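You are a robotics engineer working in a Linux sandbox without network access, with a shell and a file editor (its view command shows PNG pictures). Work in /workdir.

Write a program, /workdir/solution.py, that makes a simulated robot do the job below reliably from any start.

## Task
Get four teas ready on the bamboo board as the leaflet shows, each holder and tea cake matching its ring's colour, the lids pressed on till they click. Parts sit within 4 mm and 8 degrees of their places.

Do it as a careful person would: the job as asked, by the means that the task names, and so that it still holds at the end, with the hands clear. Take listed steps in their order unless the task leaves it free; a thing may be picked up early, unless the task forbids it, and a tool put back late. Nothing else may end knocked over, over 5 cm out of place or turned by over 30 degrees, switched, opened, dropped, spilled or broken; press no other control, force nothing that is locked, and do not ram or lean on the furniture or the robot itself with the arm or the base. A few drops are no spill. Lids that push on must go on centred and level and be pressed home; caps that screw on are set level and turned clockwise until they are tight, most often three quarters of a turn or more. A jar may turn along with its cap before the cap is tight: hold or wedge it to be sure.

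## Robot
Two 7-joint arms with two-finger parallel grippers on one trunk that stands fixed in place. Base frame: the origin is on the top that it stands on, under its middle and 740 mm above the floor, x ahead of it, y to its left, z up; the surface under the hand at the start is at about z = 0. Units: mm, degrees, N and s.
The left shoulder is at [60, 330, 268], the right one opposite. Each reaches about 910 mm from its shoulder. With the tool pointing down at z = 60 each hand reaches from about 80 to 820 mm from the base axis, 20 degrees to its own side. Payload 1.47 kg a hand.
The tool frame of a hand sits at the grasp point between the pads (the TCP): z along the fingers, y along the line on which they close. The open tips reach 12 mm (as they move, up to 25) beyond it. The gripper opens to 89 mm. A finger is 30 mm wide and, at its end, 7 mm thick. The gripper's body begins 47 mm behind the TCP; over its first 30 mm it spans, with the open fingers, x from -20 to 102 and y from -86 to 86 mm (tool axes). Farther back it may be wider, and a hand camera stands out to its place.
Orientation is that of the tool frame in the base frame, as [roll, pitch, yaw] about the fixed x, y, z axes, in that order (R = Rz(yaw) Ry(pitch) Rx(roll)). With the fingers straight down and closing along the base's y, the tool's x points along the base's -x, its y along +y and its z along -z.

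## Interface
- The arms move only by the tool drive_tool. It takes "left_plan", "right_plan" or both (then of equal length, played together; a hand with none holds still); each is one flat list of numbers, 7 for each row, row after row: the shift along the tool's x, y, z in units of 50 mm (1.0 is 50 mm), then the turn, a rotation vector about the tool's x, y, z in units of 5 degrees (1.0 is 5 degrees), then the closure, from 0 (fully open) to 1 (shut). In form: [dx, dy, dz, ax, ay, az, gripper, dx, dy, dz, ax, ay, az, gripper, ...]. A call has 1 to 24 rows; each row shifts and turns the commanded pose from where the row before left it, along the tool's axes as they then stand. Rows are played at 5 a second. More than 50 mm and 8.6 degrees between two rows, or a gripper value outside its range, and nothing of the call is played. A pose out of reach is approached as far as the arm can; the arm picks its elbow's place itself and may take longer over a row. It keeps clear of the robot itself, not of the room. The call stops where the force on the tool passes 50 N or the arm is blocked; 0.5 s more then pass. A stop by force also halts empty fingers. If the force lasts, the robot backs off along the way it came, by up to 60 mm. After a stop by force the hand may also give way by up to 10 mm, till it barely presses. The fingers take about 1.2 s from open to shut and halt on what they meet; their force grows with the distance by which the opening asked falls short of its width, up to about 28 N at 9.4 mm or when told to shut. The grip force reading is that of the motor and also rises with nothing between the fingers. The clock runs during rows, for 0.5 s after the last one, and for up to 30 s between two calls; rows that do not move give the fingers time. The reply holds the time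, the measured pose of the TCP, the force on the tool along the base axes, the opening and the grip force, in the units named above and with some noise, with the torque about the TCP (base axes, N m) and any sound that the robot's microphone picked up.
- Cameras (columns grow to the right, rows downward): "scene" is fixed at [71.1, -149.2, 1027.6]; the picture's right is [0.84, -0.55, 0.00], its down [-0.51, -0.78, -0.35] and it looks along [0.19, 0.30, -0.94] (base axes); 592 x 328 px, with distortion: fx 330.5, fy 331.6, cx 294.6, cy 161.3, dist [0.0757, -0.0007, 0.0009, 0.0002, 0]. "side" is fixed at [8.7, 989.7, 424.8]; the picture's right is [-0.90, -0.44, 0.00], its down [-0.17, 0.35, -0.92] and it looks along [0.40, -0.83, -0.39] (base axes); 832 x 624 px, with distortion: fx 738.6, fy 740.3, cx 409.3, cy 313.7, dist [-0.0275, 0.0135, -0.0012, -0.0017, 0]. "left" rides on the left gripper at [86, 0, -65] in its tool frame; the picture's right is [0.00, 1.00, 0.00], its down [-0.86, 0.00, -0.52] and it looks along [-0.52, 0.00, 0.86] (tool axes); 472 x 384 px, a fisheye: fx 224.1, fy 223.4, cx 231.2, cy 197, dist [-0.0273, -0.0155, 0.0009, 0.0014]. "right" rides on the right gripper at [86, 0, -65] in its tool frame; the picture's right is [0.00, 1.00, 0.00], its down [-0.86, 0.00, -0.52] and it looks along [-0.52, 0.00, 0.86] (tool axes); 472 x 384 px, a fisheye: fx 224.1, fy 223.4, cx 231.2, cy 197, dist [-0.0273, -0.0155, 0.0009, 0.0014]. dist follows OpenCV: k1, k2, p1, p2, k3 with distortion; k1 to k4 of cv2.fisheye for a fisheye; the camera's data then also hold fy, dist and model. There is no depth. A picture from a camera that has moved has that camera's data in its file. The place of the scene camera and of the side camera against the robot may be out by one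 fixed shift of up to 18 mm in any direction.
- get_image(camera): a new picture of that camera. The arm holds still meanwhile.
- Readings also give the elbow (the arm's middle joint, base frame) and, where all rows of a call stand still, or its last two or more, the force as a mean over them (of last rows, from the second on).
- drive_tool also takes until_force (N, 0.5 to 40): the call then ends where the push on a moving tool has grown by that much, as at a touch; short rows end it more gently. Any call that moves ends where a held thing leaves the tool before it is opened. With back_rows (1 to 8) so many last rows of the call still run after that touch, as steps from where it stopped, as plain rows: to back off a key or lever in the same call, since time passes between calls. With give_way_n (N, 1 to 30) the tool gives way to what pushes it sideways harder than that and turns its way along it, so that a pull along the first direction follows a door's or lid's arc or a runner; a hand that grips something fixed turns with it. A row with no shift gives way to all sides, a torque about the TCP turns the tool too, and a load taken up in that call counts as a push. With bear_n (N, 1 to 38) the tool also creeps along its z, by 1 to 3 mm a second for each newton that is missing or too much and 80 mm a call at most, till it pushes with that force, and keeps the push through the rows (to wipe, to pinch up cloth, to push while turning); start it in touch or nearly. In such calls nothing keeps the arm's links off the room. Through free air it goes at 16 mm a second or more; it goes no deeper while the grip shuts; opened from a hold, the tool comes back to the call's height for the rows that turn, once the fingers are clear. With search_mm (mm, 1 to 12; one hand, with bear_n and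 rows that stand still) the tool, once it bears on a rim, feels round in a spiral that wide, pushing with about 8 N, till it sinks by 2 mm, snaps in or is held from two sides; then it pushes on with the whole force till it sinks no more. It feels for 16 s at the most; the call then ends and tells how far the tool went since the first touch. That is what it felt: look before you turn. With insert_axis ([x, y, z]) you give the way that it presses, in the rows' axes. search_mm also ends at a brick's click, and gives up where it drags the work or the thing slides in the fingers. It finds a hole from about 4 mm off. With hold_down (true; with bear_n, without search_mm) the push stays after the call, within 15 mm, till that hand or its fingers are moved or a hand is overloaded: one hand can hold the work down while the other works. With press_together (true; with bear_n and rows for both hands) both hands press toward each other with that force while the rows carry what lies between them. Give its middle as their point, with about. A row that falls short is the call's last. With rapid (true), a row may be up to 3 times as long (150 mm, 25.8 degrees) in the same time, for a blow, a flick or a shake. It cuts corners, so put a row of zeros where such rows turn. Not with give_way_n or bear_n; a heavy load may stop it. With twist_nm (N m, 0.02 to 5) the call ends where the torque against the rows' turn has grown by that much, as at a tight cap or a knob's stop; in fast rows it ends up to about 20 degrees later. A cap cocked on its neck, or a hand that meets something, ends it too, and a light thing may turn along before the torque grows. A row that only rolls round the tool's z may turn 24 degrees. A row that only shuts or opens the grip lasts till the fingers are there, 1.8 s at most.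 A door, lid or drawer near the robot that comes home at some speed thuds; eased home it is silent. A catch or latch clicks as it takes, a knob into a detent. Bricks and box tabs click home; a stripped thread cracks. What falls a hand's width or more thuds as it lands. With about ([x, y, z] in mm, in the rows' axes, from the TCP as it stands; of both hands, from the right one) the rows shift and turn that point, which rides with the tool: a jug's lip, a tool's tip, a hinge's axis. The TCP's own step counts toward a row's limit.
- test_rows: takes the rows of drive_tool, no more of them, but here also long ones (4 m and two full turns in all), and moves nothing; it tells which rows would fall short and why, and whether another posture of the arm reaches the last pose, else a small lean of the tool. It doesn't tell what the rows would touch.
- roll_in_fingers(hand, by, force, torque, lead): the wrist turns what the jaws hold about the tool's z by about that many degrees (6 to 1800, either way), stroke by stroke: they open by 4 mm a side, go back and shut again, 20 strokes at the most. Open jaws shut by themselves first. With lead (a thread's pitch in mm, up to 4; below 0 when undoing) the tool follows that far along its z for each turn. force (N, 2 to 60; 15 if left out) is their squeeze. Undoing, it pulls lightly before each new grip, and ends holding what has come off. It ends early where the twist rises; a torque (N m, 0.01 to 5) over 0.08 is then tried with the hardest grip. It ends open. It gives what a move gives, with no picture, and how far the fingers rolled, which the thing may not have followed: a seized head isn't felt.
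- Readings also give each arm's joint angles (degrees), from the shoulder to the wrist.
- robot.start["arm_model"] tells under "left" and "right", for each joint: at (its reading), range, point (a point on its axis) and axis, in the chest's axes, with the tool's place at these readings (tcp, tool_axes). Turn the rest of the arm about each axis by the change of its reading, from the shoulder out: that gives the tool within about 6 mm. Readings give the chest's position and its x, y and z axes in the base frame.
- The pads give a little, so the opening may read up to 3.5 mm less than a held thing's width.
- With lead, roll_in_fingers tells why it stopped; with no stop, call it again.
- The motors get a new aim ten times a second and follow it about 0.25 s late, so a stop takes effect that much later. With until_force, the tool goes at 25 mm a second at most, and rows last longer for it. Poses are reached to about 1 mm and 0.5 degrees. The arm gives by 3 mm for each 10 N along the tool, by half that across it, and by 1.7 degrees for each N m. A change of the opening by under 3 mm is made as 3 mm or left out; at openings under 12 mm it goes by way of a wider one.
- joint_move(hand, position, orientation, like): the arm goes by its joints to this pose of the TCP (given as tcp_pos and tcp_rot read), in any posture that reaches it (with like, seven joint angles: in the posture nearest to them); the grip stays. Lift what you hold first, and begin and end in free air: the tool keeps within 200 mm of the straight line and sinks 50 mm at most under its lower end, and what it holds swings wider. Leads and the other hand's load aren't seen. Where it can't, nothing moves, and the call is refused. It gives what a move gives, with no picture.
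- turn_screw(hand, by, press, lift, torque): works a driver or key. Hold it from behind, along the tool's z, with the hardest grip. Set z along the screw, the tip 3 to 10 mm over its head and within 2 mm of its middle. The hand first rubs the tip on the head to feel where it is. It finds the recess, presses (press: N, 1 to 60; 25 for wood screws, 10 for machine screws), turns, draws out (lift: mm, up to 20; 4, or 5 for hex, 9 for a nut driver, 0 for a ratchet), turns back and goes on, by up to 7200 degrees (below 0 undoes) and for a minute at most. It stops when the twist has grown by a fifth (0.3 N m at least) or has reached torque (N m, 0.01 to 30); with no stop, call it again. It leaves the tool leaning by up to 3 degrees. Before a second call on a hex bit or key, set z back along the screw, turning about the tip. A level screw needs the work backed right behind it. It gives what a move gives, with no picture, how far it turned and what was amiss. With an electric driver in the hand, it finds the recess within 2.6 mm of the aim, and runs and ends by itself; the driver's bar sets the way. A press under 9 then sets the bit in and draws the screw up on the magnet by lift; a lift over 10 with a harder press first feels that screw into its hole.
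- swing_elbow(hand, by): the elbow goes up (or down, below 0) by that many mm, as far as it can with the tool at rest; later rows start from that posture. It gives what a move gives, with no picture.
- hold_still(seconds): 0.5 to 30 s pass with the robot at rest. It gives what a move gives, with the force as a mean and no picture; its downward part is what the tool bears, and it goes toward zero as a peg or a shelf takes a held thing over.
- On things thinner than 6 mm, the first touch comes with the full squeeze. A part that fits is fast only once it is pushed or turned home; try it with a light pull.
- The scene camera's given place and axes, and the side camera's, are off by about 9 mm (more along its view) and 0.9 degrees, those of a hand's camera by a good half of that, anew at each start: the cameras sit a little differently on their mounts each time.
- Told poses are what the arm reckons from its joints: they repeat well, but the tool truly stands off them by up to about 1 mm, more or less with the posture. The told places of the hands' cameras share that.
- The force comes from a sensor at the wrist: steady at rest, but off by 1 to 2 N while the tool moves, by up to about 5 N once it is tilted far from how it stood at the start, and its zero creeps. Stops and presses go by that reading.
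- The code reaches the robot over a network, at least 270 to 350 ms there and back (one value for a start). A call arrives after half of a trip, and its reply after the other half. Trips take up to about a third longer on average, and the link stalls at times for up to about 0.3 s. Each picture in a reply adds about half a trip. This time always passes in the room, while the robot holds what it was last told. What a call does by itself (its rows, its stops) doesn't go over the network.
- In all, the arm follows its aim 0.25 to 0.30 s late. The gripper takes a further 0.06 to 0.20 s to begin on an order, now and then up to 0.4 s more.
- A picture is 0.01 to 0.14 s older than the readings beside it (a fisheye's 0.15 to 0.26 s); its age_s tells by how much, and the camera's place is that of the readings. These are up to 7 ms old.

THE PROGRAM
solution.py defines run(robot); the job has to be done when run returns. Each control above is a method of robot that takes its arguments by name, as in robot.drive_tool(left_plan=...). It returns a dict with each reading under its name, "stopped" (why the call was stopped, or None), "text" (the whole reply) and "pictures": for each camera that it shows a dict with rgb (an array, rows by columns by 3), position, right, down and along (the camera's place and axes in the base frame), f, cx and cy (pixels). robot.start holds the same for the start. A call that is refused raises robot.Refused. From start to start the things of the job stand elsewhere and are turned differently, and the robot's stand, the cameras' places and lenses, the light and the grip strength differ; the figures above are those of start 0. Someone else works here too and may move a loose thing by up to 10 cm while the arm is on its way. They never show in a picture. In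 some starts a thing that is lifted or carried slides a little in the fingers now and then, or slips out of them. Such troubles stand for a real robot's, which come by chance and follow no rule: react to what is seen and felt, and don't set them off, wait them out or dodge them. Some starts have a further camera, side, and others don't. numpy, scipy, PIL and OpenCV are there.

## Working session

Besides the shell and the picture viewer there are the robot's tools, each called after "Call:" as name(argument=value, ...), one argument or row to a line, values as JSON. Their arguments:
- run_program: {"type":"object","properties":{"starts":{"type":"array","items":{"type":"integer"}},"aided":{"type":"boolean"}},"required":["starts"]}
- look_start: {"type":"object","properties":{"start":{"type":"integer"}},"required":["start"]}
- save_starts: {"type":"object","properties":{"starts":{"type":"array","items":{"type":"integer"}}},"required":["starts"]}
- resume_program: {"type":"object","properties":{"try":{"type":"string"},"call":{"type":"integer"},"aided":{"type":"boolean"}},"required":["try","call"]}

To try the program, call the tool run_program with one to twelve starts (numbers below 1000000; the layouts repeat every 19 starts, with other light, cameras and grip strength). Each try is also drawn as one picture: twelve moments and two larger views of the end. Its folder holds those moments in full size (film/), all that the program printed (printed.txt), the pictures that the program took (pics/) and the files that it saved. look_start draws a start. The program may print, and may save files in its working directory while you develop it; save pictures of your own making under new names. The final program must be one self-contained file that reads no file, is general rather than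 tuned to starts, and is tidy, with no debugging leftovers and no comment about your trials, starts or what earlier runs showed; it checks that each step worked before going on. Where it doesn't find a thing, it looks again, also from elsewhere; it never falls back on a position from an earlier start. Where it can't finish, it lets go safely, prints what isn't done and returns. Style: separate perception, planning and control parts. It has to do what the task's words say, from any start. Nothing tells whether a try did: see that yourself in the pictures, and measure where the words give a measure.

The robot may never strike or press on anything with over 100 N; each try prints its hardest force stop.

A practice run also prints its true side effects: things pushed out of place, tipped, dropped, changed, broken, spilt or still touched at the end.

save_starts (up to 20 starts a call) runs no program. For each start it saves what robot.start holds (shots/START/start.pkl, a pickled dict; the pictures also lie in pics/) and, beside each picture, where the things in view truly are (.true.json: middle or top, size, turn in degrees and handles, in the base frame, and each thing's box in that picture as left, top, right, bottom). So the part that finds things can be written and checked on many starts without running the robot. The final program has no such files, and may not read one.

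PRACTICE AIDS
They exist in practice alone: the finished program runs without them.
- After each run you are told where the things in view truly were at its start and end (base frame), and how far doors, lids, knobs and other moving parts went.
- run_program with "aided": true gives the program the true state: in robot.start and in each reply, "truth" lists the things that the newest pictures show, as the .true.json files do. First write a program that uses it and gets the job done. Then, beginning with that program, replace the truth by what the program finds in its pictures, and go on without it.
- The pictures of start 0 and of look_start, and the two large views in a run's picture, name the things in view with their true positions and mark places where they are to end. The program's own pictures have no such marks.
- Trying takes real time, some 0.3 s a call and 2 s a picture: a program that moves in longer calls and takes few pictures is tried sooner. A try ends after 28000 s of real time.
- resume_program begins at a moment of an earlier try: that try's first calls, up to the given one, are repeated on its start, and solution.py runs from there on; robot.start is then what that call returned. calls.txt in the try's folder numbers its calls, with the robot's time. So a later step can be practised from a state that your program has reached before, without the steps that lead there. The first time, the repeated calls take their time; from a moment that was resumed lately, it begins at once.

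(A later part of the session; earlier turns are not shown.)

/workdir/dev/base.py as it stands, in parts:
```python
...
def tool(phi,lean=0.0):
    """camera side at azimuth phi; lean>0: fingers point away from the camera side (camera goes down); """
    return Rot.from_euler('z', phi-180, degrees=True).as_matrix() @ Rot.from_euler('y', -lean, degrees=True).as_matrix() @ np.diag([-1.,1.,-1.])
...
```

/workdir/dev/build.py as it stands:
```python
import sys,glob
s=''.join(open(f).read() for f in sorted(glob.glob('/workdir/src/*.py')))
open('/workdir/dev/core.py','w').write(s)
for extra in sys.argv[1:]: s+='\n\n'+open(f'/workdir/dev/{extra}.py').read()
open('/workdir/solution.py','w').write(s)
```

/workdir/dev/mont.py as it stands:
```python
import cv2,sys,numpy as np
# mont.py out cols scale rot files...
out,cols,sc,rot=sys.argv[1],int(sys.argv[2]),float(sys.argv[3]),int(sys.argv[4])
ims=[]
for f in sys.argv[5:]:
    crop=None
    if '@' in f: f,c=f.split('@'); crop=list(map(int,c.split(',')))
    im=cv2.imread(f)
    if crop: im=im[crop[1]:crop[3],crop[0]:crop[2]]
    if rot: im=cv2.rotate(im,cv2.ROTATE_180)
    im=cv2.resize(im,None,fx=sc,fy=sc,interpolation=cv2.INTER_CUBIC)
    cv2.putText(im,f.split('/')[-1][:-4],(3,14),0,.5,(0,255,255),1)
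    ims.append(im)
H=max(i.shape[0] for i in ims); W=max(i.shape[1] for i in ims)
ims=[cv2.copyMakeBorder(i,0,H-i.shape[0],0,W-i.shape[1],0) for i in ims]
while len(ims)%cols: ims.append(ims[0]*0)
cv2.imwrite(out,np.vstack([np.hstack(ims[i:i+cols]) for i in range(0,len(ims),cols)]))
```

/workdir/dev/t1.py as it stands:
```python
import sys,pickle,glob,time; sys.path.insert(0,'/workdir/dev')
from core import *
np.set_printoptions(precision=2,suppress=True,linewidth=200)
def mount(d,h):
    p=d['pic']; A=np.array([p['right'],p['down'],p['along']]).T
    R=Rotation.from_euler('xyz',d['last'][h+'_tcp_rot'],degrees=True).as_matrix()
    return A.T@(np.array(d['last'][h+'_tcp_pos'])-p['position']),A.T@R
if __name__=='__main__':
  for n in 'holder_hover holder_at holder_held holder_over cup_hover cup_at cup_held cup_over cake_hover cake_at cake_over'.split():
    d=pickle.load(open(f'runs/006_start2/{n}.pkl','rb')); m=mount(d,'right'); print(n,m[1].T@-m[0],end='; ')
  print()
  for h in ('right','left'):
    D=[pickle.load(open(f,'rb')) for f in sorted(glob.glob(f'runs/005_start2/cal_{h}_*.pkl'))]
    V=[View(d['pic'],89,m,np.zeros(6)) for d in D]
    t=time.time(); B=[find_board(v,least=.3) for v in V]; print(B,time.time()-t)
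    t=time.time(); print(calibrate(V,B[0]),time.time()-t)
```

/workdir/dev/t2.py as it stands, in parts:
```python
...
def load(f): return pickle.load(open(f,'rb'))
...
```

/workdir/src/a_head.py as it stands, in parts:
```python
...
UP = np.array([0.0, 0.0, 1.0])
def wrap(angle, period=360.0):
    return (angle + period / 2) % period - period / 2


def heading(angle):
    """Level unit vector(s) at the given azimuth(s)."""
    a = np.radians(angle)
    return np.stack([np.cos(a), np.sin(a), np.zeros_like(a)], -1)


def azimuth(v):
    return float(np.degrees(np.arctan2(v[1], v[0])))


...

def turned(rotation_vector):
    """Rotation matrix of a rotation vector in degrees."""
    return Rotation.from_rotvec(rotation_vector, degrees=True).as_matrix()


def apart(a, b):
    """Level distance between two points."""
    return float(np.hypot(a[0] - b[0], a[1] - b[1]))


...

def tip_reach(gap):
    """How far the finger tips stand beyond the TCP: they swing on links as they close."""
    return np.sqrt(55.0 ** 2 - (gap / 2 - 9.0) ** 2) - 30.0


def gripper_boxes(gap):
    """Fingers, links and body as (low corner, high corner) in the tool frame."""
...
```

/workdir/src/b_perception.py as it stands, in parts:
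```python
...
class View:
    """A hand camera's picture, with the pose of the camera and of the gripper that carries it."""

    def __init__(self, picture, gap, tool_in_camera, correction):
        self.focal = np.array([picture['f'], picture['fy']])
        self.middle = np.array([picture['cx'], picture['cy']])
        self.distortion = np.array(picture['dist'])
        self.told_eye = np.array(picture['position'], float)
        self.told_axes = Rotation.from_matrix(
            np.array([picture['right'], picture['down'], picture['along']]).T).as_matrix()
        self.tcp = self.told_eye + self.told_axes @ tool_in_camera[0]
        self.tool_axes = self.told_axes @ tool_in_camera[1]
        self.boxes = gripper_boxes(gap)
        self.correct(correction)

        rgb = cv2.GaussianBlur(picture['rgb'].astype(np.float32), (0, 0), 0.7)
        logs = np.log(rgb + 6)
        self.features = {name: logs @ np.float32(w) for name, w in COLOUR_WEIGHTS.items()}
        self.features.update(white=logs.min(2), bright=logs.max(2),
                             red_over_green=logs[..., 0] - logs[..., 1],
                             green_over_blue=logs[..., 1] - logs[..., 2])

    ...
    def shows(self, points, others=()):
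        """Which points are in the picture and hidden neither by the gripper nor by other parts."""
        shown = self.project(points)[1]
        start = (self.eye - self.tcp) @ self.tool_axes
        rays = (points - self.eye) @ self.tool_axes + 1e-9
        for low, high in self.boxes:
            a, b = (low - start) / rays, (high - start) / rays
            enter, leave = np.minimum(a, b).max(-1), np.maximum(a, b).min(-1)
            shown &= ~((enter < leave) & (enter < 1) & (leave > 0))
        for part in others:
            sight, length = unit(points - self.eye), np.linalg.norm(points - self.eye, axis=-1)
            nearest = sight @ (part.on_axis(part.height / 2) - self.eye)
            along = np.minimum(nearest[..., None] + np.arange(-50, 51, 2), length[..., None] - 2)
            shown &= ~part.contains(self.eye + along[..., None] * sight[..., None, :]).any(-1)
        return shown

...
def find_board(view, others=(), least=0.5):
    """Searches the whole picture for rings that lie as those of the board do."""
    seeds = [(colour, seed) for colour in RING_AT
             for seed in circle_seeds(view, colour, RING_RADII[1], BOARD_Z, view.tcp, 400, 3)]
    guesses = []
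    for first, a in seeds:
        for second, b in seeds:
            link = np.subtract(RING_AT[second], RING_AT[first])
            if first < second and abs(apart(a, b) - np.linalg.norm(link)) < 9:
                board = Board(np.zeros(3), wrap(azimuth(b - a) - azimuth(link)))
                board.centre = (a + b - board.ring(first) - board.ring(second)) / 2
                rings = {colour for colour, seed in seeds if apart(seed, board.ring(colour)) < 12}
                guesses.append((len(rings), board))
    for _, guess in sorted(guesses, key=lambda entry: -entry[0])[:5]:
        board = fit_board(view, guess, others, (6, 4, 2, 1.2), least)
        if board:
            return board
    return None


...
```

View /tmp/m.png

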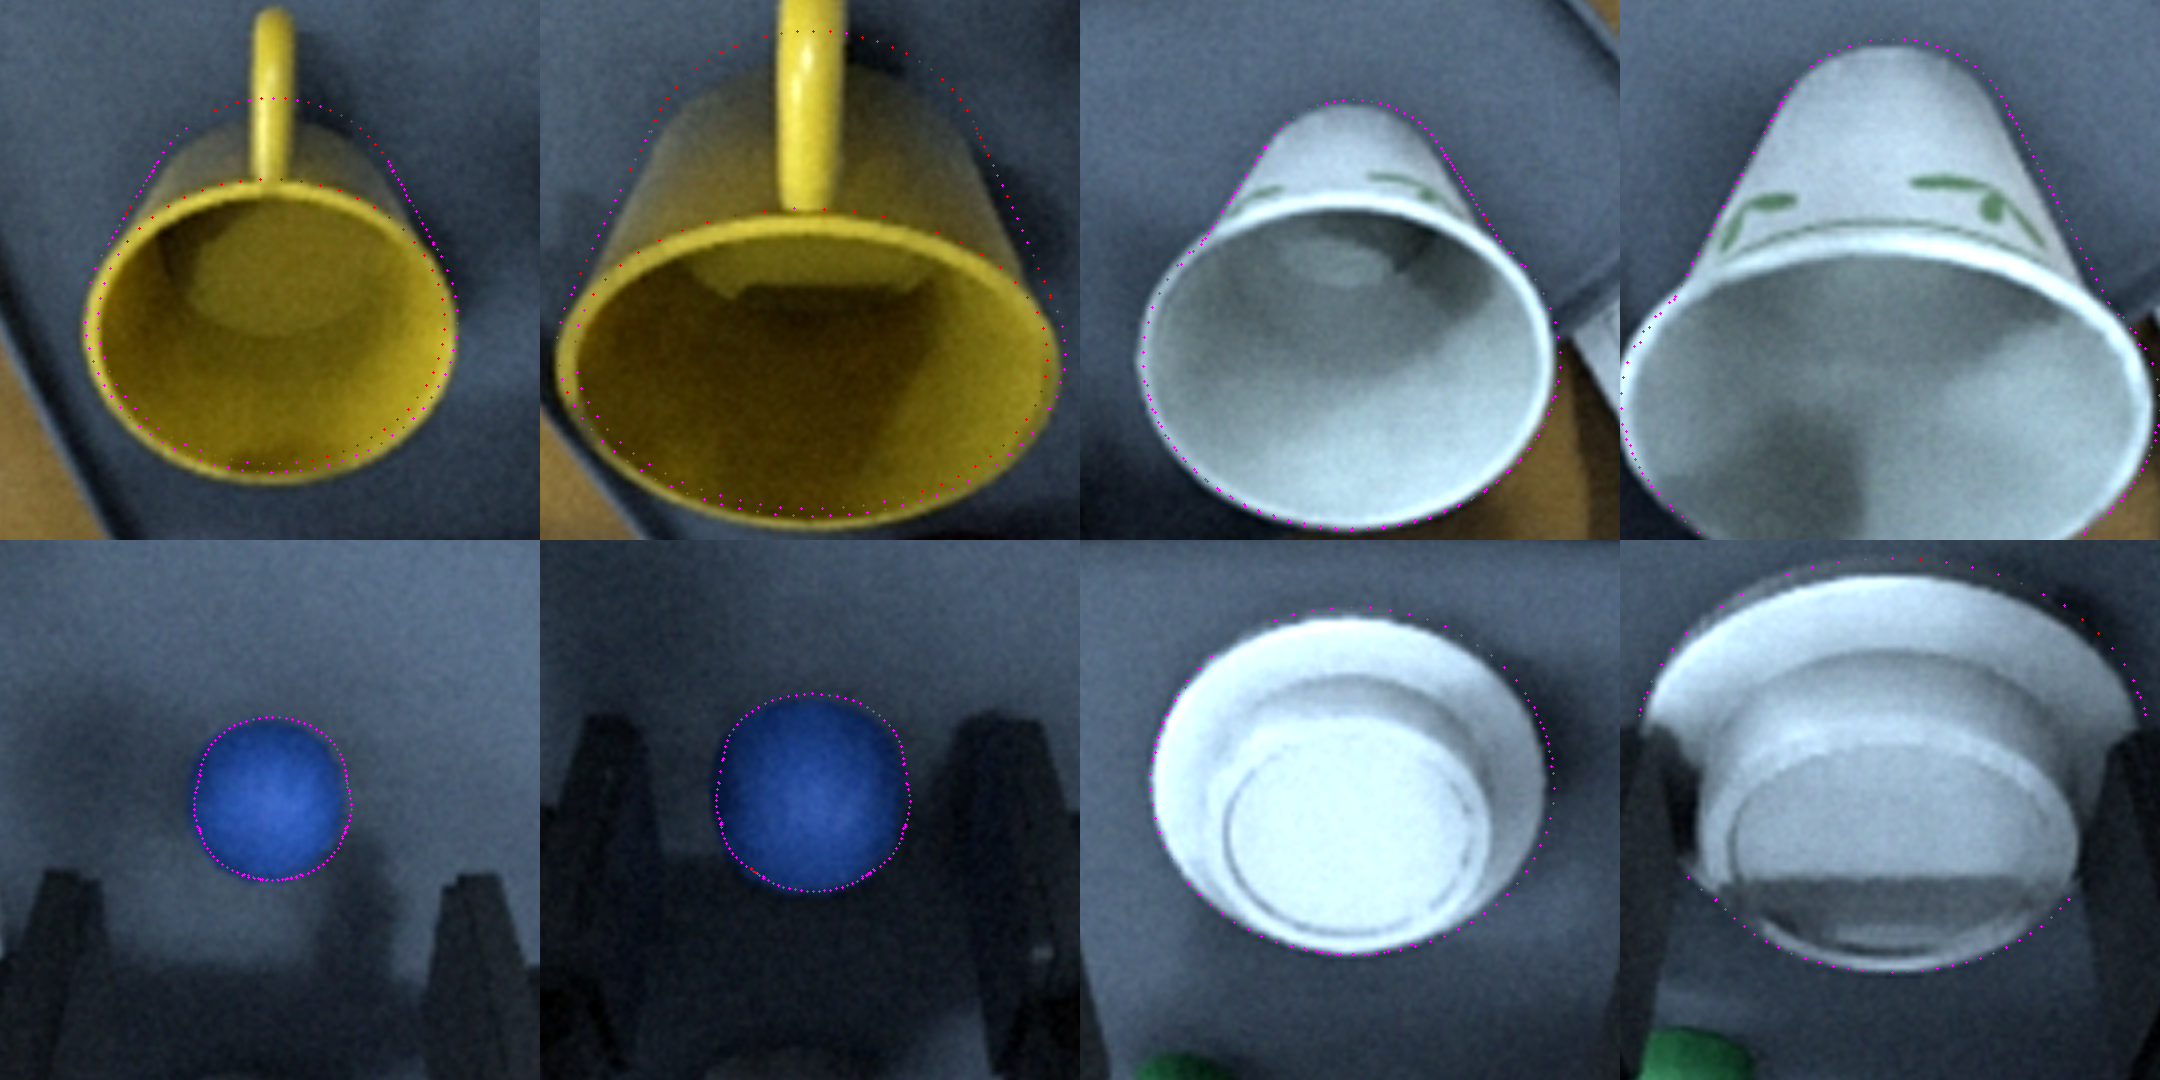

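```bash
cd /workdir && python3 -c "
import pickle,numpy as np
for s in range(19):
    d=pickle.load(open(f'shots/{s}/start.pkl','rb'))
    am=d['arm_model']
    if s==0: print(d.keys()); print(am['left'])
    print(s,d['chest position'],d['left_tcp_pos'],d['right_tcp_pos'],d['left_tcp_rot'],d['left_joint angles'][6],d['right_joint angles'][6],d['pictures']['scene']['position'],list(d['pictures']))
"; python3 dev/mont.py /tmp/m.png 3 1 0 shots/{1,5,7,9,12,17}/pics/000_scene.png
```

```text
dict_keys(['stopped', 'text', 'time', 'left_tcp_pos', 'left_tcp_rot', 'left_contact_force', 'left_moment', 'left_finger_gap', 'left_finger_force', 'left_joint angles', 'left_elbow', 'right_tcp_pos', 'right_tcp_rot', 'right_contact_force', 'right_moment', 'right_finger_gap', 'right_finger_force', 'right_joint angles', 'right_elbow', 'chest position', 'chest axes', 'pictures', 'arm_model'])
{'at': [-46.72, -17.43, 25.05, 124.44, 7.61, 71.71, 154.87], 'range': [[-175.0, 175.0], [-116.0, 118.0], [-175.0, 175.0], [-3.0, 181.0], [-175.0, 175.0], [-95.0, 178.0], [-175.0, 175.0]], 'point': [[60.0, 330.0, 0.0], [60.0, 330.0, 0.0], [-0.2, 266.1, 279.6], [47.1, 283.9, 293.8], [367.7, 422.9, 258.5], [367.7, 422.9, 258.5], [436.3, 455.1, 161.4]], 'axis': [[0.0, 0.0, -1.0], [-0.728, 0.6856, 0.0], [0.2053, 0.218, -0.9541], [-0.3827, 0.9151, 0.1268], [-0.859, -0.4029, 0.3158], [-0.4243, 0.9055, 0.0012], [0.0024, -0.0002, 1.0]], 'slides': [False, False, False, False, False, False, False], 'tcp': [435.9, 455.1, 11.6], 'tool_axes': [[-1.0, 0.0005, 0.0024], [0.0005, 1.0, 0.0002], [-0.0024, 0.0002, -1.0]]}
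0 [-0.1, -0.0, 268.0] [435.9, 455.1, 279.3] [493.7, -10.0, 256.2] [-180.0, -0.1, 180.0] 154.9 -139.8 [  71.1 -149.2 1027.6] ['scene', 'right', 'left', 'side']
1 [0.2, 0.1, 268.3] [411.3, 212.1, 295.6] [367.3, -137.9, 335.6] [-180.0, 0.0, -180.0] -155.6 -138.6 [  88.2   -5.7 1081.8] ['scene', 'right', 'left', 'side']
2 [-0.1, 0.0, 268.1] [365.1, 141.4, 330.7] [368.4, -132.8, 318.2] [-180.0, 0.0, 180.0] -138.4 -137.7 [  32.3 -174.7 1035.1] ['scene', 'right', 'left', 'side']
3 [-0.1, -0.0, 268.0] [367.5, 134.8, 328.6] [380.5, -263.6, 314.9] [-179.9, 0.0, -179.9] -138.4 -138.8 [ -29.3 -175.8 1024.9] ['scene', 'right', 'left', 'side']
4 [0.2, 0.1, 268.1] [434.0, 310.6, 263.4] [459.7, -55.2, 267.3] [-180.0, 0.0, 179.9] -160.7 -145.4 [  43.3  216.2 1043.5] ['scene', 'right', 'left', 'side']
5 [-0.0, -0.1, 268.0] [437.7, 150.3, 253.8] [464.5, -159.8, 250.9] [180.0, 0.0, -180.0] -152.3 -137.3 [  32.  -123.2 1067.5] ['scene', 'right', 'left', 'side']
6 [0.2, 0.0, 268.2] [424.8, 183.4, 312.3] [436.5, -153.6, 298.1] [180.0, 0.0, -180.0] -154.0 -141.0 [  46.4 -135.  1047.5] ['scene', 'right', 'left', 'side']
7 [-0.0, 0.0, 268.0] [427.9, 176.3, 253.9] [441.0, -138.8, 289.3] [-180.0, 0.0, -180.0] -153.8 -142.1 [ 174.8   -2.9 1087.9] ['scene', 'right', 'left', 'side']
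8 [0.2, 0.2, 268.0] [376.6, 269.3, 322.0] [489.5, -110.5, 249.8] [179.9, 0.0, 180.0] -134.2 -152.6 [ -39.6  123.3 1036.8] ['scene', 'right', 'left', 'side']
9 [0.1, -0.0, 268.1] [435.9, 154.9, 269.6] [414.0, -205.9, 309.8] [-180.0, 0.1, 179.9] -152.5 -138.4 [  66.8   17.9 1071.9] ['scene', 'right', 'left', 'side']
10 [-0.0, 0.1, 268.0] [411.2, 212.6, 254.5] [372.4, -121.6, 317.7] [179.9, -0.1, -179.9] -155.8 -142.3 [ 132.9   85.  1085.5] ['scene', 'right', 'left', 'side']
11 [0.0, 0.1, 268.0] [402.7, 228.6, 259.6] [385.1, -69.0, 289.5] [180.0, 0.0, -180.0] -143.2 -141.2 [ -38.9  232.1 1028.5] ['scene', 'right', 'left', 'side']
12 [-0.2, -0.0, 268.0] [409.2, 215.8, 262.8] [431.6, -167.0, 254.8] [180.0, 0.0, -180.0] -156.0 -140.1 [  84.1  -70.2 1068.3] ['scene', 'right', 'left', 'side']
13 [0.1, 0.2, 268.0] [430.2, 171.2, 283.5] [444.4, -129.5, 253.3] [180.0, 0.0, 180.0] -153.4 -150.2 [ -60.4  -18.3 1031.9] ['scene', 'right', 'left', 'side']
14 [-0.1, -0.0, 268.1] [420.4, 193.1, 285.4] [374.8, -113.4, 311.1] [179.9, -0.1, 180.0] -154.6 -141.4 [ 100.8   22.8 1075.2] ['scene', 'right', 'left', 'side']
15 [0.1, 0.0, 267.9] [341.0, 192.3, 346.6] [358.7, -157.1, 346.4] [180.0, 0.0, 180.0] -142.6 -139.7 [ -15.9  -80.1 1038.1] ['scene', 'right', 'left', 'side']
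16 [0.0, -0.2, 268.0] [434.1, 160.2, 265.3] [362.2, -149.2, 347.2] [-180.0, 0.0, 180.0] -152.8 -139.6 [-188.4  -45.1 1363.8] ['scene', 'right', 'left', 'side']
17 [-0.1, -0.0, 268.3] [434.3, 161.0, 259.0] [401.6, -230.1, 264.3] [-180.0, 0.1, -180.0] -152.9 -137.8 [  59.1  -46.1 1076.5] ['scene', 'right', 'left', 'side']
18 [-0.0, 0.1, 268.1] [352.5, 356.4, 342.9] [461.8, -32.5, 256.5] [-179.9, -0.2, 179.9] 154.6 -142.3 [  84.6   77.7 1055. ] ['scene', 'right', 'left', 'side']
```

View /tmp/m.png

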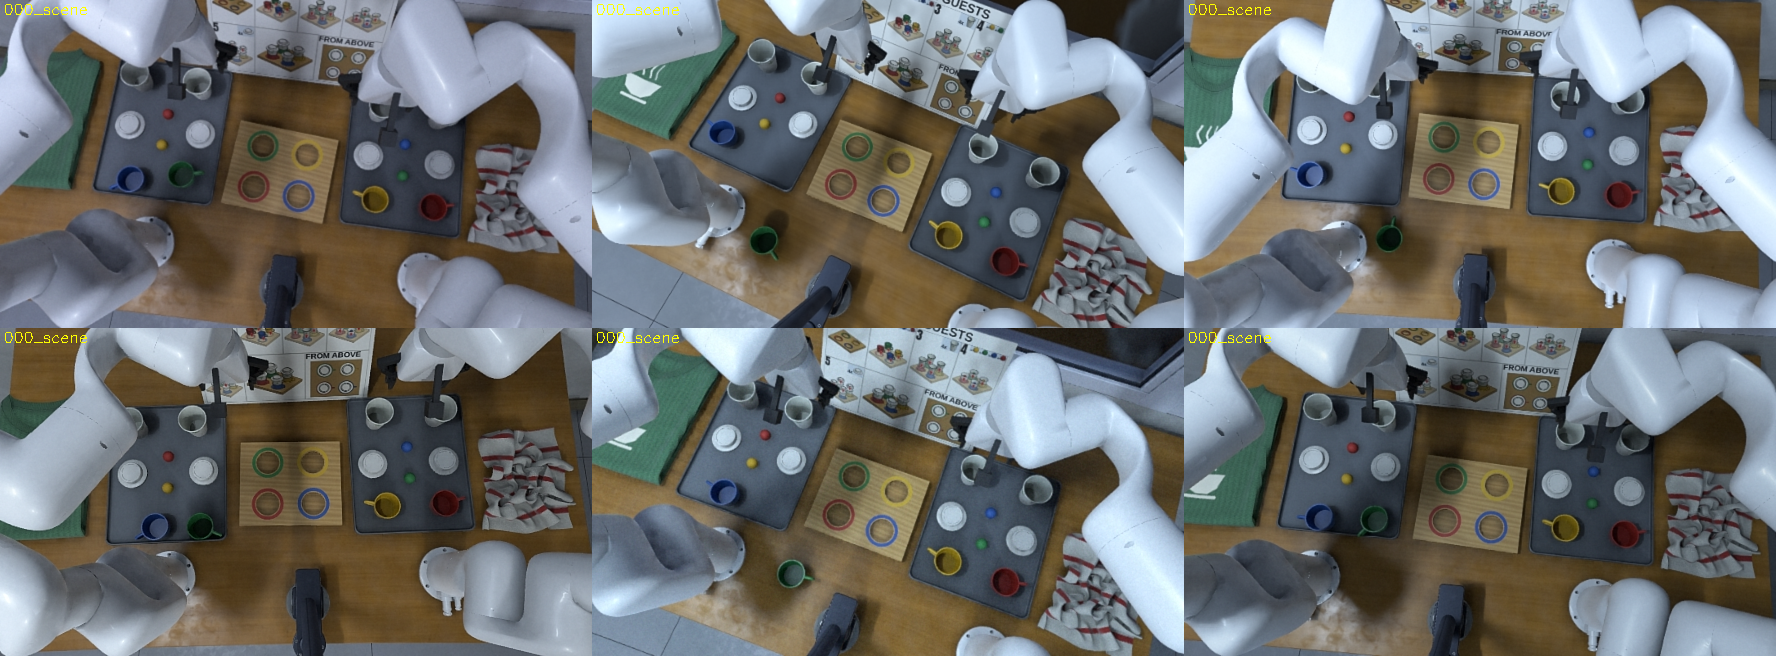

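```bash
cd /workdir && python3 -c "
import sys; sys.path.insert(0,'dev')
from t1 import *
from cam import Cam
for s in range(8):
    d=pickle.load(open(f'shots/{s}/start.pkl','rb'))
    for h in ('left','right'):
        m=mount(dict(pic=d['pictures'][h],last=d),h); print(s,h,m[1].T@-m[0],Rotation.from_matrix(m[1]).as_euler('zyx',degrees=True),d['pictures'][h]['f'],d['pictures'][h]['rgb'].shape)
for n in 'holder_hover holder_at holder_held holder_over cup_hover cup_at cup_held cup_over cake_hover cake_at cake_over'.split():
    d=pickle.load(open(f'runs/006_start2/{n}.pkl','rb')); m=mount(d,'right'); print(n,m[1].T@-m[0],Rotation.from_matrix(m[1]).as_euler('zyx',degrees=True))
"; python3 dev/mont.py /tmp/m.png 3 .8 0 shots/{1,5,7,9,12,17}/pics/000_side.png
```

```text
0 left [ 86.8    1.   -64.14] [-89.99  -0.09  31.06] 224.1 (384, 472, 3)
0 right [ 86.53  -0.04 -64.5 ] [-89.96  -0.09  31.12] 224.1 (384, 472, 3)
1 left [ 86.6   -1.02 -63.9 ] [-90.05  -0.05  31.11] 224.1 (384, 472, 3)
1 right [ 86.    -0.15 -64.46] [-90.    -0.03  31.06] 224.1 (384, 472, 3)
2 left [ 84.89   0.41 -63.9 ] [-89.97   0.06  31.19] 224.1 (384, 472, 3)
2 right [ 86.49   0.34 -64.65] [-89.96   0.03  31.16] 224.1 (384, 472, 3)
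3 left [ 87.12   1.13 -63.82] [-90.07   0.01  31.09] 224.1 (384, 472, 3)
3 right [ 86.7   -0.08 -64.5 ] [-90.02   0.07  31.15] 224.1 (384, 472, 3)
4 left [ 86.1   -1.46 -63.5 ] [-90.     0.07  31.18] 224.1 (384, 472, 3)
4 right [ 85.89   0.1  -64.1 ] [-90.02   0.09  31.19] 224.1 (384, 472, 3)
5 left [ 86.4    1.01 -64.  ] [-89.85   0.01  31.26] 224.1 (384, 472, 3)
5 right [ 86.61  -0.15 -64.55] [-89.79  -0.03  31.25] 224.1 (384, 472, 3)
6 left [ 87.2   0.1 -64.2] [-90.08   0.04  31.14] 224.1 (384, 472, 3)
6 right [ 86.41  -0.42 -64.56] [-90.01   0.09  31.09] 224.1 (384, 472, 3)
7 left [ 85.89  -0.7  -64.39] [-89.92   0.02  31.17] 224.1 (384, 472, 3)
7 right [ 86.     0.05 -64.5 ] [-89.96   0.    31.11] 224.1 (384, 472, 3)
holder_hover [ 86.69  -0.43 -64.71] [-90.    -0.1   31.15]
holder_at [ 86.5   -0.28 -64.8 ] [-89.96  -0.07  31.18]
holder_held [ 86.64  -0.09 -64.51] [-89.99  -0.01  31.16]
holder_over [ 85.9    0.38 -64.3 ] [-90.04   0.08  31.12]
cup_hover [ 86.52   0.13 -64.15] [-90.    -0.01  31.23]
cup_at [ 86.58   0.32 -64.25] [-89.99  -0.01  31.22]
cup_held [ 86.66   0.13 -64.34] [-90.    -0.02  31.25]
cup_over [ 86.66  -0.06 -64.45] [-90.     0.05  31.24]
cake_hover [ 86.38  -0.02 -64.55] [-90.01  -0.01  31.23]
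cake_at [ 86.82   0.26 -64.65] [-90.    -0.01  31.21]
cake_over [ 86.77   0.2  -64.3 ] [-89.95  -0.    31.23]
```

View /tmp/m.png

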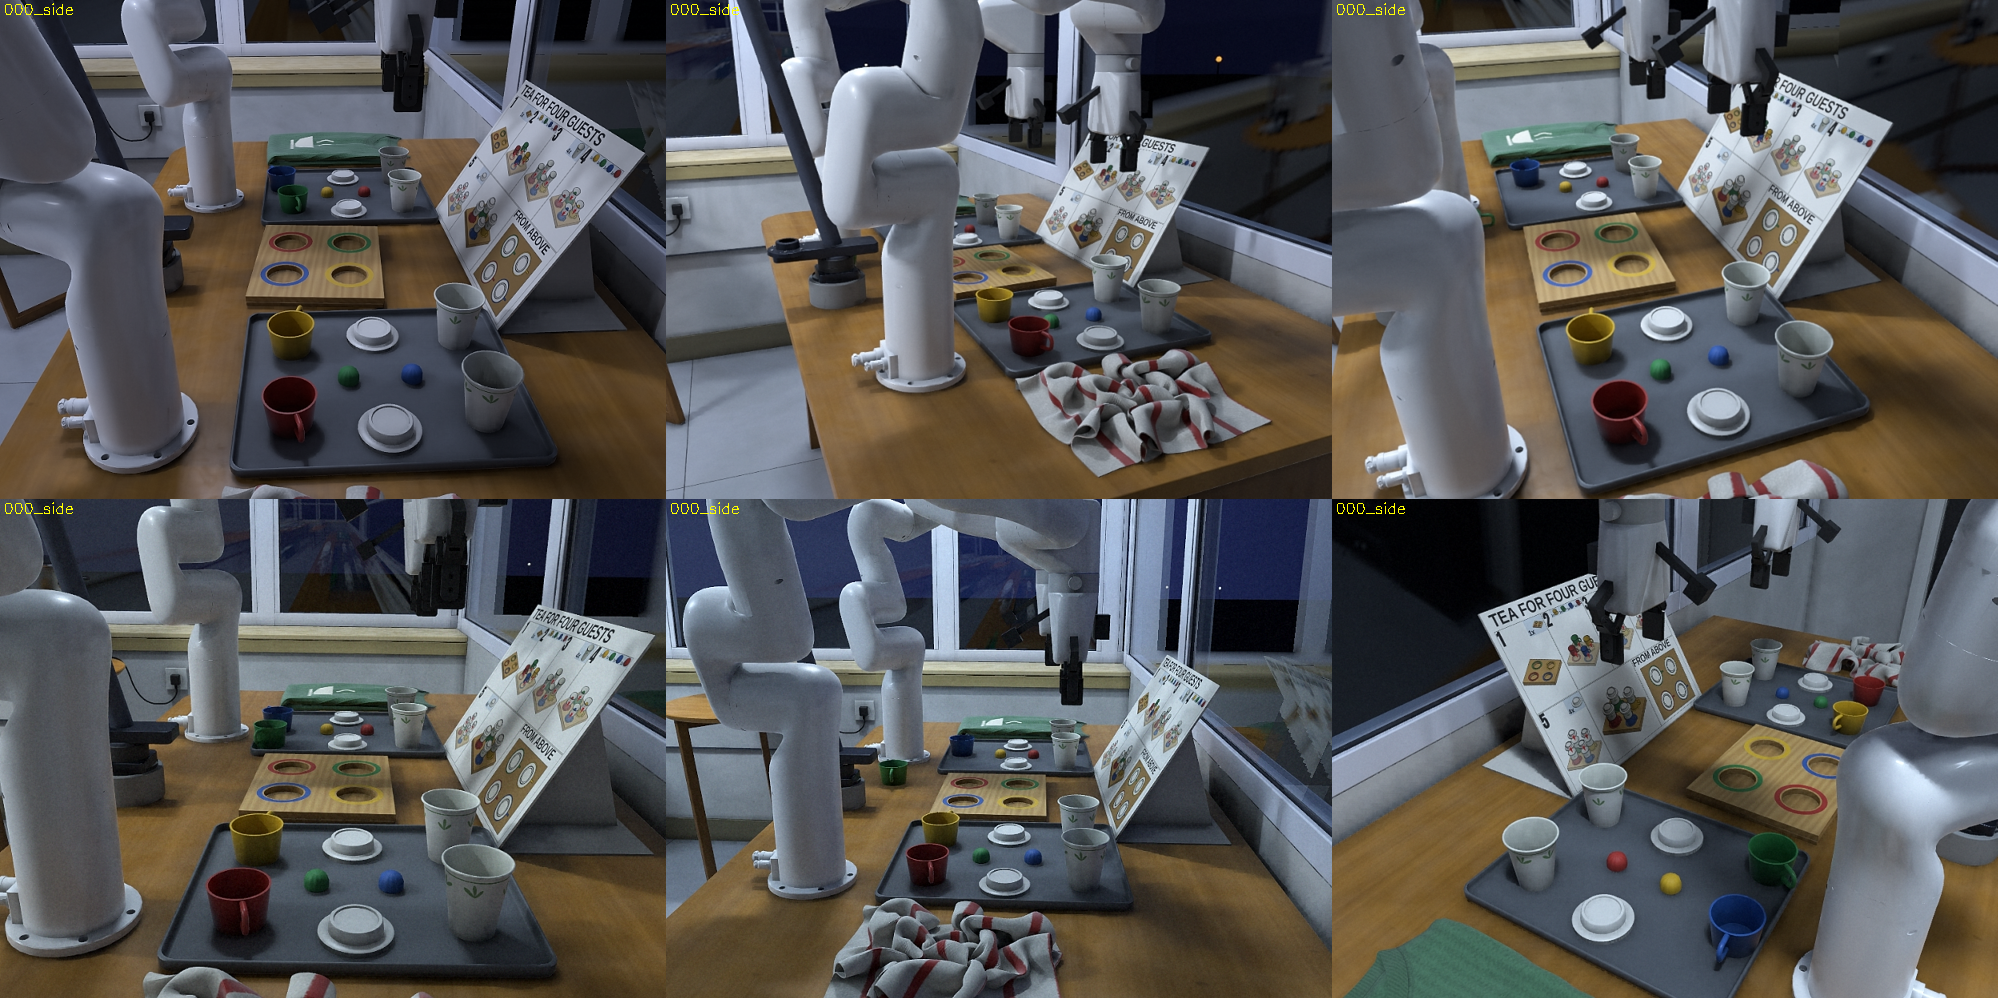

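```bash
cd /workdir && python3 - <<'EOF'
s=open('src/a_head.py').read()
s=s.replace('''def tip_reach(gap):''','''UPRIGHT = np.diag([1.0, -1.0, -1.0])    # fingers down, the camera toward +x


@dataclass
class Pose:
    """Of a tool frame. Its turn is the azimuth of the camera's side, its lean a level rotation."""
    position: np.ndarray
    axes: np.ndarray

    @classmethod
    def of(cls, position, turn, lean=(0, 0, 0)):
        return cls(np.array(position, float), turned(turn * UP) @ turned(lean) @ UPRIGHT)

    @property
    def turn(self):
        *_, z, w = Rotation.from_matrix(self.axes @ UPRIGHT).as_quat()
        return wrap(2 * np.degrees(np.arctan2(z, w)))

    @property
    def lean(self):
        return rotation_vector(turned(-self.turn * UP) @ self.axes @ UPRIGHT)

    def shifted(self, shift):
        return Pose(self.position + shift, self.axes)

    def at_height(self, z):
        return Pose(at_height(self.position, z), self.axes)


def tip_reach(gap):''')
s=s.replace('''def apart(a, b):''','''def rotation_vector(matrix):
    return Rotation.from_matrix(matrix).as_rotvec(degrees=True)


def apart(a, b):''').replace('''def turned(rotation_vector):
    """Rotation matrix of a rotation vector in degrees."""
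    return Rotation.from_rotvec(rotation_vector, degrees=True).as_matrix()''','''def turned(vector):
    """Rotation matrix of a rotation vector in degrees."""
    return Rotation.from_rotvec(vector, degrees=True).as_matrix()''')
open('src/a_head.py','w').write(s)
s=open('src/b_perception.py').read()
s=s.replace("def __init__(self, picture, gap, tool_in_camera, correction):","def __init__(self, picture, tool, gap, correction):")
s=s.replace('''        self.tcp = self.told_eye + self.told_axes @ tool_in_camera[0]
        self.tool_axes = self.told_axes @ tool_in_camera[1]
        self.boxes = gripper_boxes(gap)
''','''        self.tool, self.boxes = tool, gripper_boxes(gap)
''').replace("(self.eye - self.tcp) @ self.tool_axes","(self.eye - self.tool.position) @ self.tool.axes").replace("(points - self.eye) @ self.tool_axes","(points - self.eye) @ self.tool.axes").replace("BOARD_Z, view.tcp, 400, 3)","BOARD_Z, view.eye, 400, 3)")
open('src/b_perception.py','w').write(s)
EOF
cat > src/d_planning.py <<'EOF'


# =================================================================================================
# Planning
# =================================================================================================

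WRIST_LIMIT = 158.0     # how far the camera's side may turn from pointing away from the shoulder
ELBOW_ROOM = 195.0      # nearer to its shoulder than this, a hand only moves straight in and out
TRAVEL_Z = 150.0        # an empty hand at this height clears everything that stands on the table


def wrist_angle(shoulder, pose):
    return wrap(pose.turn - azimuth(pose.position - shoulder))


def route(shoulder, start, goal, height, wrist=None):
    """Way points up to the height, round the shoulder and down, never winding up the wrist."""
    def kept_off(point):
        radius = apart(point, shoulder)
        return point + max(ELBOW_ROOM - radius, 0) * heading(azimuth(point - shoulder))

    leave, arrive = (pose.at_height(max(height, pose.position[2])) for pose in (start, goal))
    a, b = kept_off(leave.position), kept_off(arrive.position)
    first, last = wrist_angle(shoulder, start), wrist_angle(shoulder, goal)
    if wrist is not None:
        first = wrist + wrap(first - wrist)
    count = int(max(np.linalg.norm(b - a) / 130, abs(last - first) / 60)) + 1
    across = []
    for t in np.linspace(0, 1, count + 1):
        position = kept_off(a + t * (b - a))
        turn = azimuth(position - shoulder) + first + t * (last - first)
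        across.append(Pose.of(position, turn, start.lean + t * (goal.lean - start.lean)))
    return [leave, *across, arrive, goal]
EOF
cat > src/e_control.py <<'EOF'


# =================================================================================================
# Control
# =================================================================================================

OPEN = 89.0
ROW_SHIFT, ROW_TURN = 50.0, 5.0     # units of a row
MOST_ROWS = 24


class Setback(Exception):
    """A step did not work out; the job looks round and tries again."""


class Arm:
    """One arm with its gripper and camera."""

    def __init__(self, robot, name):
        self.robot, self.name = robot, name
        self.reply = robot.start
        self.shoulder = at_height(robot.start['arm_model'][name]['point'][0], 0)
        self.side = 1 if name == 'left' else -1
        self.aim, self.gap_asked = self.pose, OPEN
        self.correction = np.zeros(6)
        self.heard = ''

    def reading(self, name):
        return np.array(self.reply[f'{self.name}_{name}'], float)

    @property
    def pose(self):
        axes = Rotation.from_euler('xyz', self.reading('tcp_rot'), degrees=True).as_matrix()
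        return Pose(self.reading('tcp_pos'), axes)

    @property
    def gap(self):
        return float(self.reading('finger_gap'))

    @property
    def force(self):
        return self.reading('contact_force')

    def look(self):
        picture = self.robot.get_image(camera=self.name)['pictures'][self.name]
        return View(picture, self.pose, self.gap, self.correction)

    def route_to(self, goal, height=TRAVEL_Z):
        wrist = self.side * self.reading('joint angles')[6]
        return route(self.shoulder, self.aim, goal, height, wrist)

    def rows(self, way, gap, shift=45.0, turn=8.0):
        """Rows that lead from the present aim through the way points."""
        rows, here = [], self.aim
        for pose in way:
            move, spin = pose.position - here.position, rotation_vector(here.axes.T @ pose.axes)
            size = max(np.linalg.norm(move) / shift, np.linalg.norm(spin) / turn)
            count = int(np.ceil(size - 1e-6))
            for i in range(count):
                axes = here.axes @ turned(spin * i / count)
                rows.append([*(move @ axes / count / ROW_SHIFT), *(spin / count / ROW_TURN),
                             1 - gap / OPEN])
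            here = pose
        return rows

    def rest(self, count=2):
        return [[0.0] * 6 + [1 - self.gap_asked / OPEN]] * count

    def plan_of(self, rows):
        return {f'{self.name}_plan': [float(number) for row in rows for number in row]}

    def reaches(self, way, gap=OPEN):
        rows = self.rows(way, gap, shift=400, turn=120) or self.rest()
        return 'every row is in reach' in self.robot.test_rows(**self.plan_of(rows))['text']

    def play(self, rows, **options):
        """Plays the rows; gives the reason if they were stopped."""
        for first in range(0, len(rows), MOST_ROWS):
            self.reply = self.robot.drive_tool(**self.plan_of(rows[first:first + MOST_ROWS]),
                                               **options)
            self.heard += str(self.reply.get('heard') or '')
            if self.reply['stopped']:
                self.aim = self.pose
                return self.reply['stopped']
        return None

    def follow(self, way, pace=45.0, exact=False):
        """Goes through the way points and, if exact, works off what error is left at the last."""
        stopped = self.play(self.rows(way, self.gap_asked, pace) + self.rest())
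        if stopped:
            raise Setback(f'the {self.name} arm stopped: {stopped}')
        self.aim = goal = way[-1]
        for _ in range(3):
            error = goal.position - self.pose.position
            skew = rotation_vector(self.pose.axes.T @ goal.axes)
            if np.linalg.norm(error) > 15 or np.linalg.norm(skew) > 5:
                self.aim = self.pose
                raise Setback(f'the {self.name} arm fell short')
            if np.abs(error).max() < (0.6 if exact else 3) and np.abs(skew).max() < 0.4:
                break
            shift, spin = 0.7 * error @ goal.axes / ROW_SHIFT, 0.7 * skew / ROW_TURN
            self.play([[*shift, *spin, 1 - self.gap_asked / OPEN]] + self.rest())

    def go(self, goal, height=TRAVEL_Z, exact=False):
        self.follow(self.route_to(goal, height), exact=exact)

    def feel_to(self, goal, force, pace=5.0):
        """Moves toward the goal till the push grows by the force; tells whether it did."""
        touched = self.play(self.rows([goal], self.gap_asked, pace), until_force=force)
        if not touched:
            self.aim = goal
        return bool(touched)

    def grip(self, gap):
        self.gap_asked = gap
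        self.play(self.rest())
EOF
cat > dev/collect.py <<'EOF'
import pickle
class Tap:
    """records every picture with readings and truth"""
    def __init__(s,robot): s.r=robot; s.n=0; s.last=robot.start; s.tag=''
    def __getattr__(s,k): return getattr(s.r,k)
    def drive_tool(s,**kw):
        s.last=s.r.drive_tool(**kw); return s.last
    def get_image(s,camera):
        r=s.r.get_image(camera=camera)
        pickle.dump(dict(pic=r['pictures'][camera],hand=camera,last={k:v for k,v in s.last.items() if k not in('pictures','truth')},truth=r.get('truth')),open(f'v{s.n:03d}_{camera}{s.tag}.pkl','wb')); s.n+=1
        return r
def run(robot):
    robot=Tap(robot); L,R=Arm(robot,'left'),Arm(robot,'right')
    def park(a): a.go(Pose.of((330,560*a.side,260),90*a.side))
    def shot(a,pose,tag):
        way=a.route_to(pose)
        if not a.reaches(way): print('unreachable',a.name,tag); return
        a.follow(way); robot.tag='_'+tag; v=a.look(); print(a.name,tag,a.reading('joint angles')[6],np.round(a.pose.position-pose.position,1)); return v
    park(L)
    v=shot(R,Pose.of((300,20,260),-90),'first'); board=find_board(v,least=.3); print(board)
    for a,o in((R,L),(L,R)):
        if a is L: park(R)
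        al=azimuth(board.centre-a.shoulder)
        for k,(d,side,z) in enumerate(((-110,-45,130),(0,0,200),(0,50,130),(110,45,130))):
            t=al+d*-a.side
            shot(a,Pose.of(at_height(board.centre+side*heading(t+90),z),t),f'cal{k}')
        shot(a,Pose.of((320,board.centre[1]+a.side*330,260),a.side*90),'tray')
        shot(a,Pose.of((230,a.side*150,240),0),'near')
        shot(a,Pose.of((230,a.side*500,240),0),'outer')
EOF
python3 dev/build.py collect
```

```text
(no output)
```

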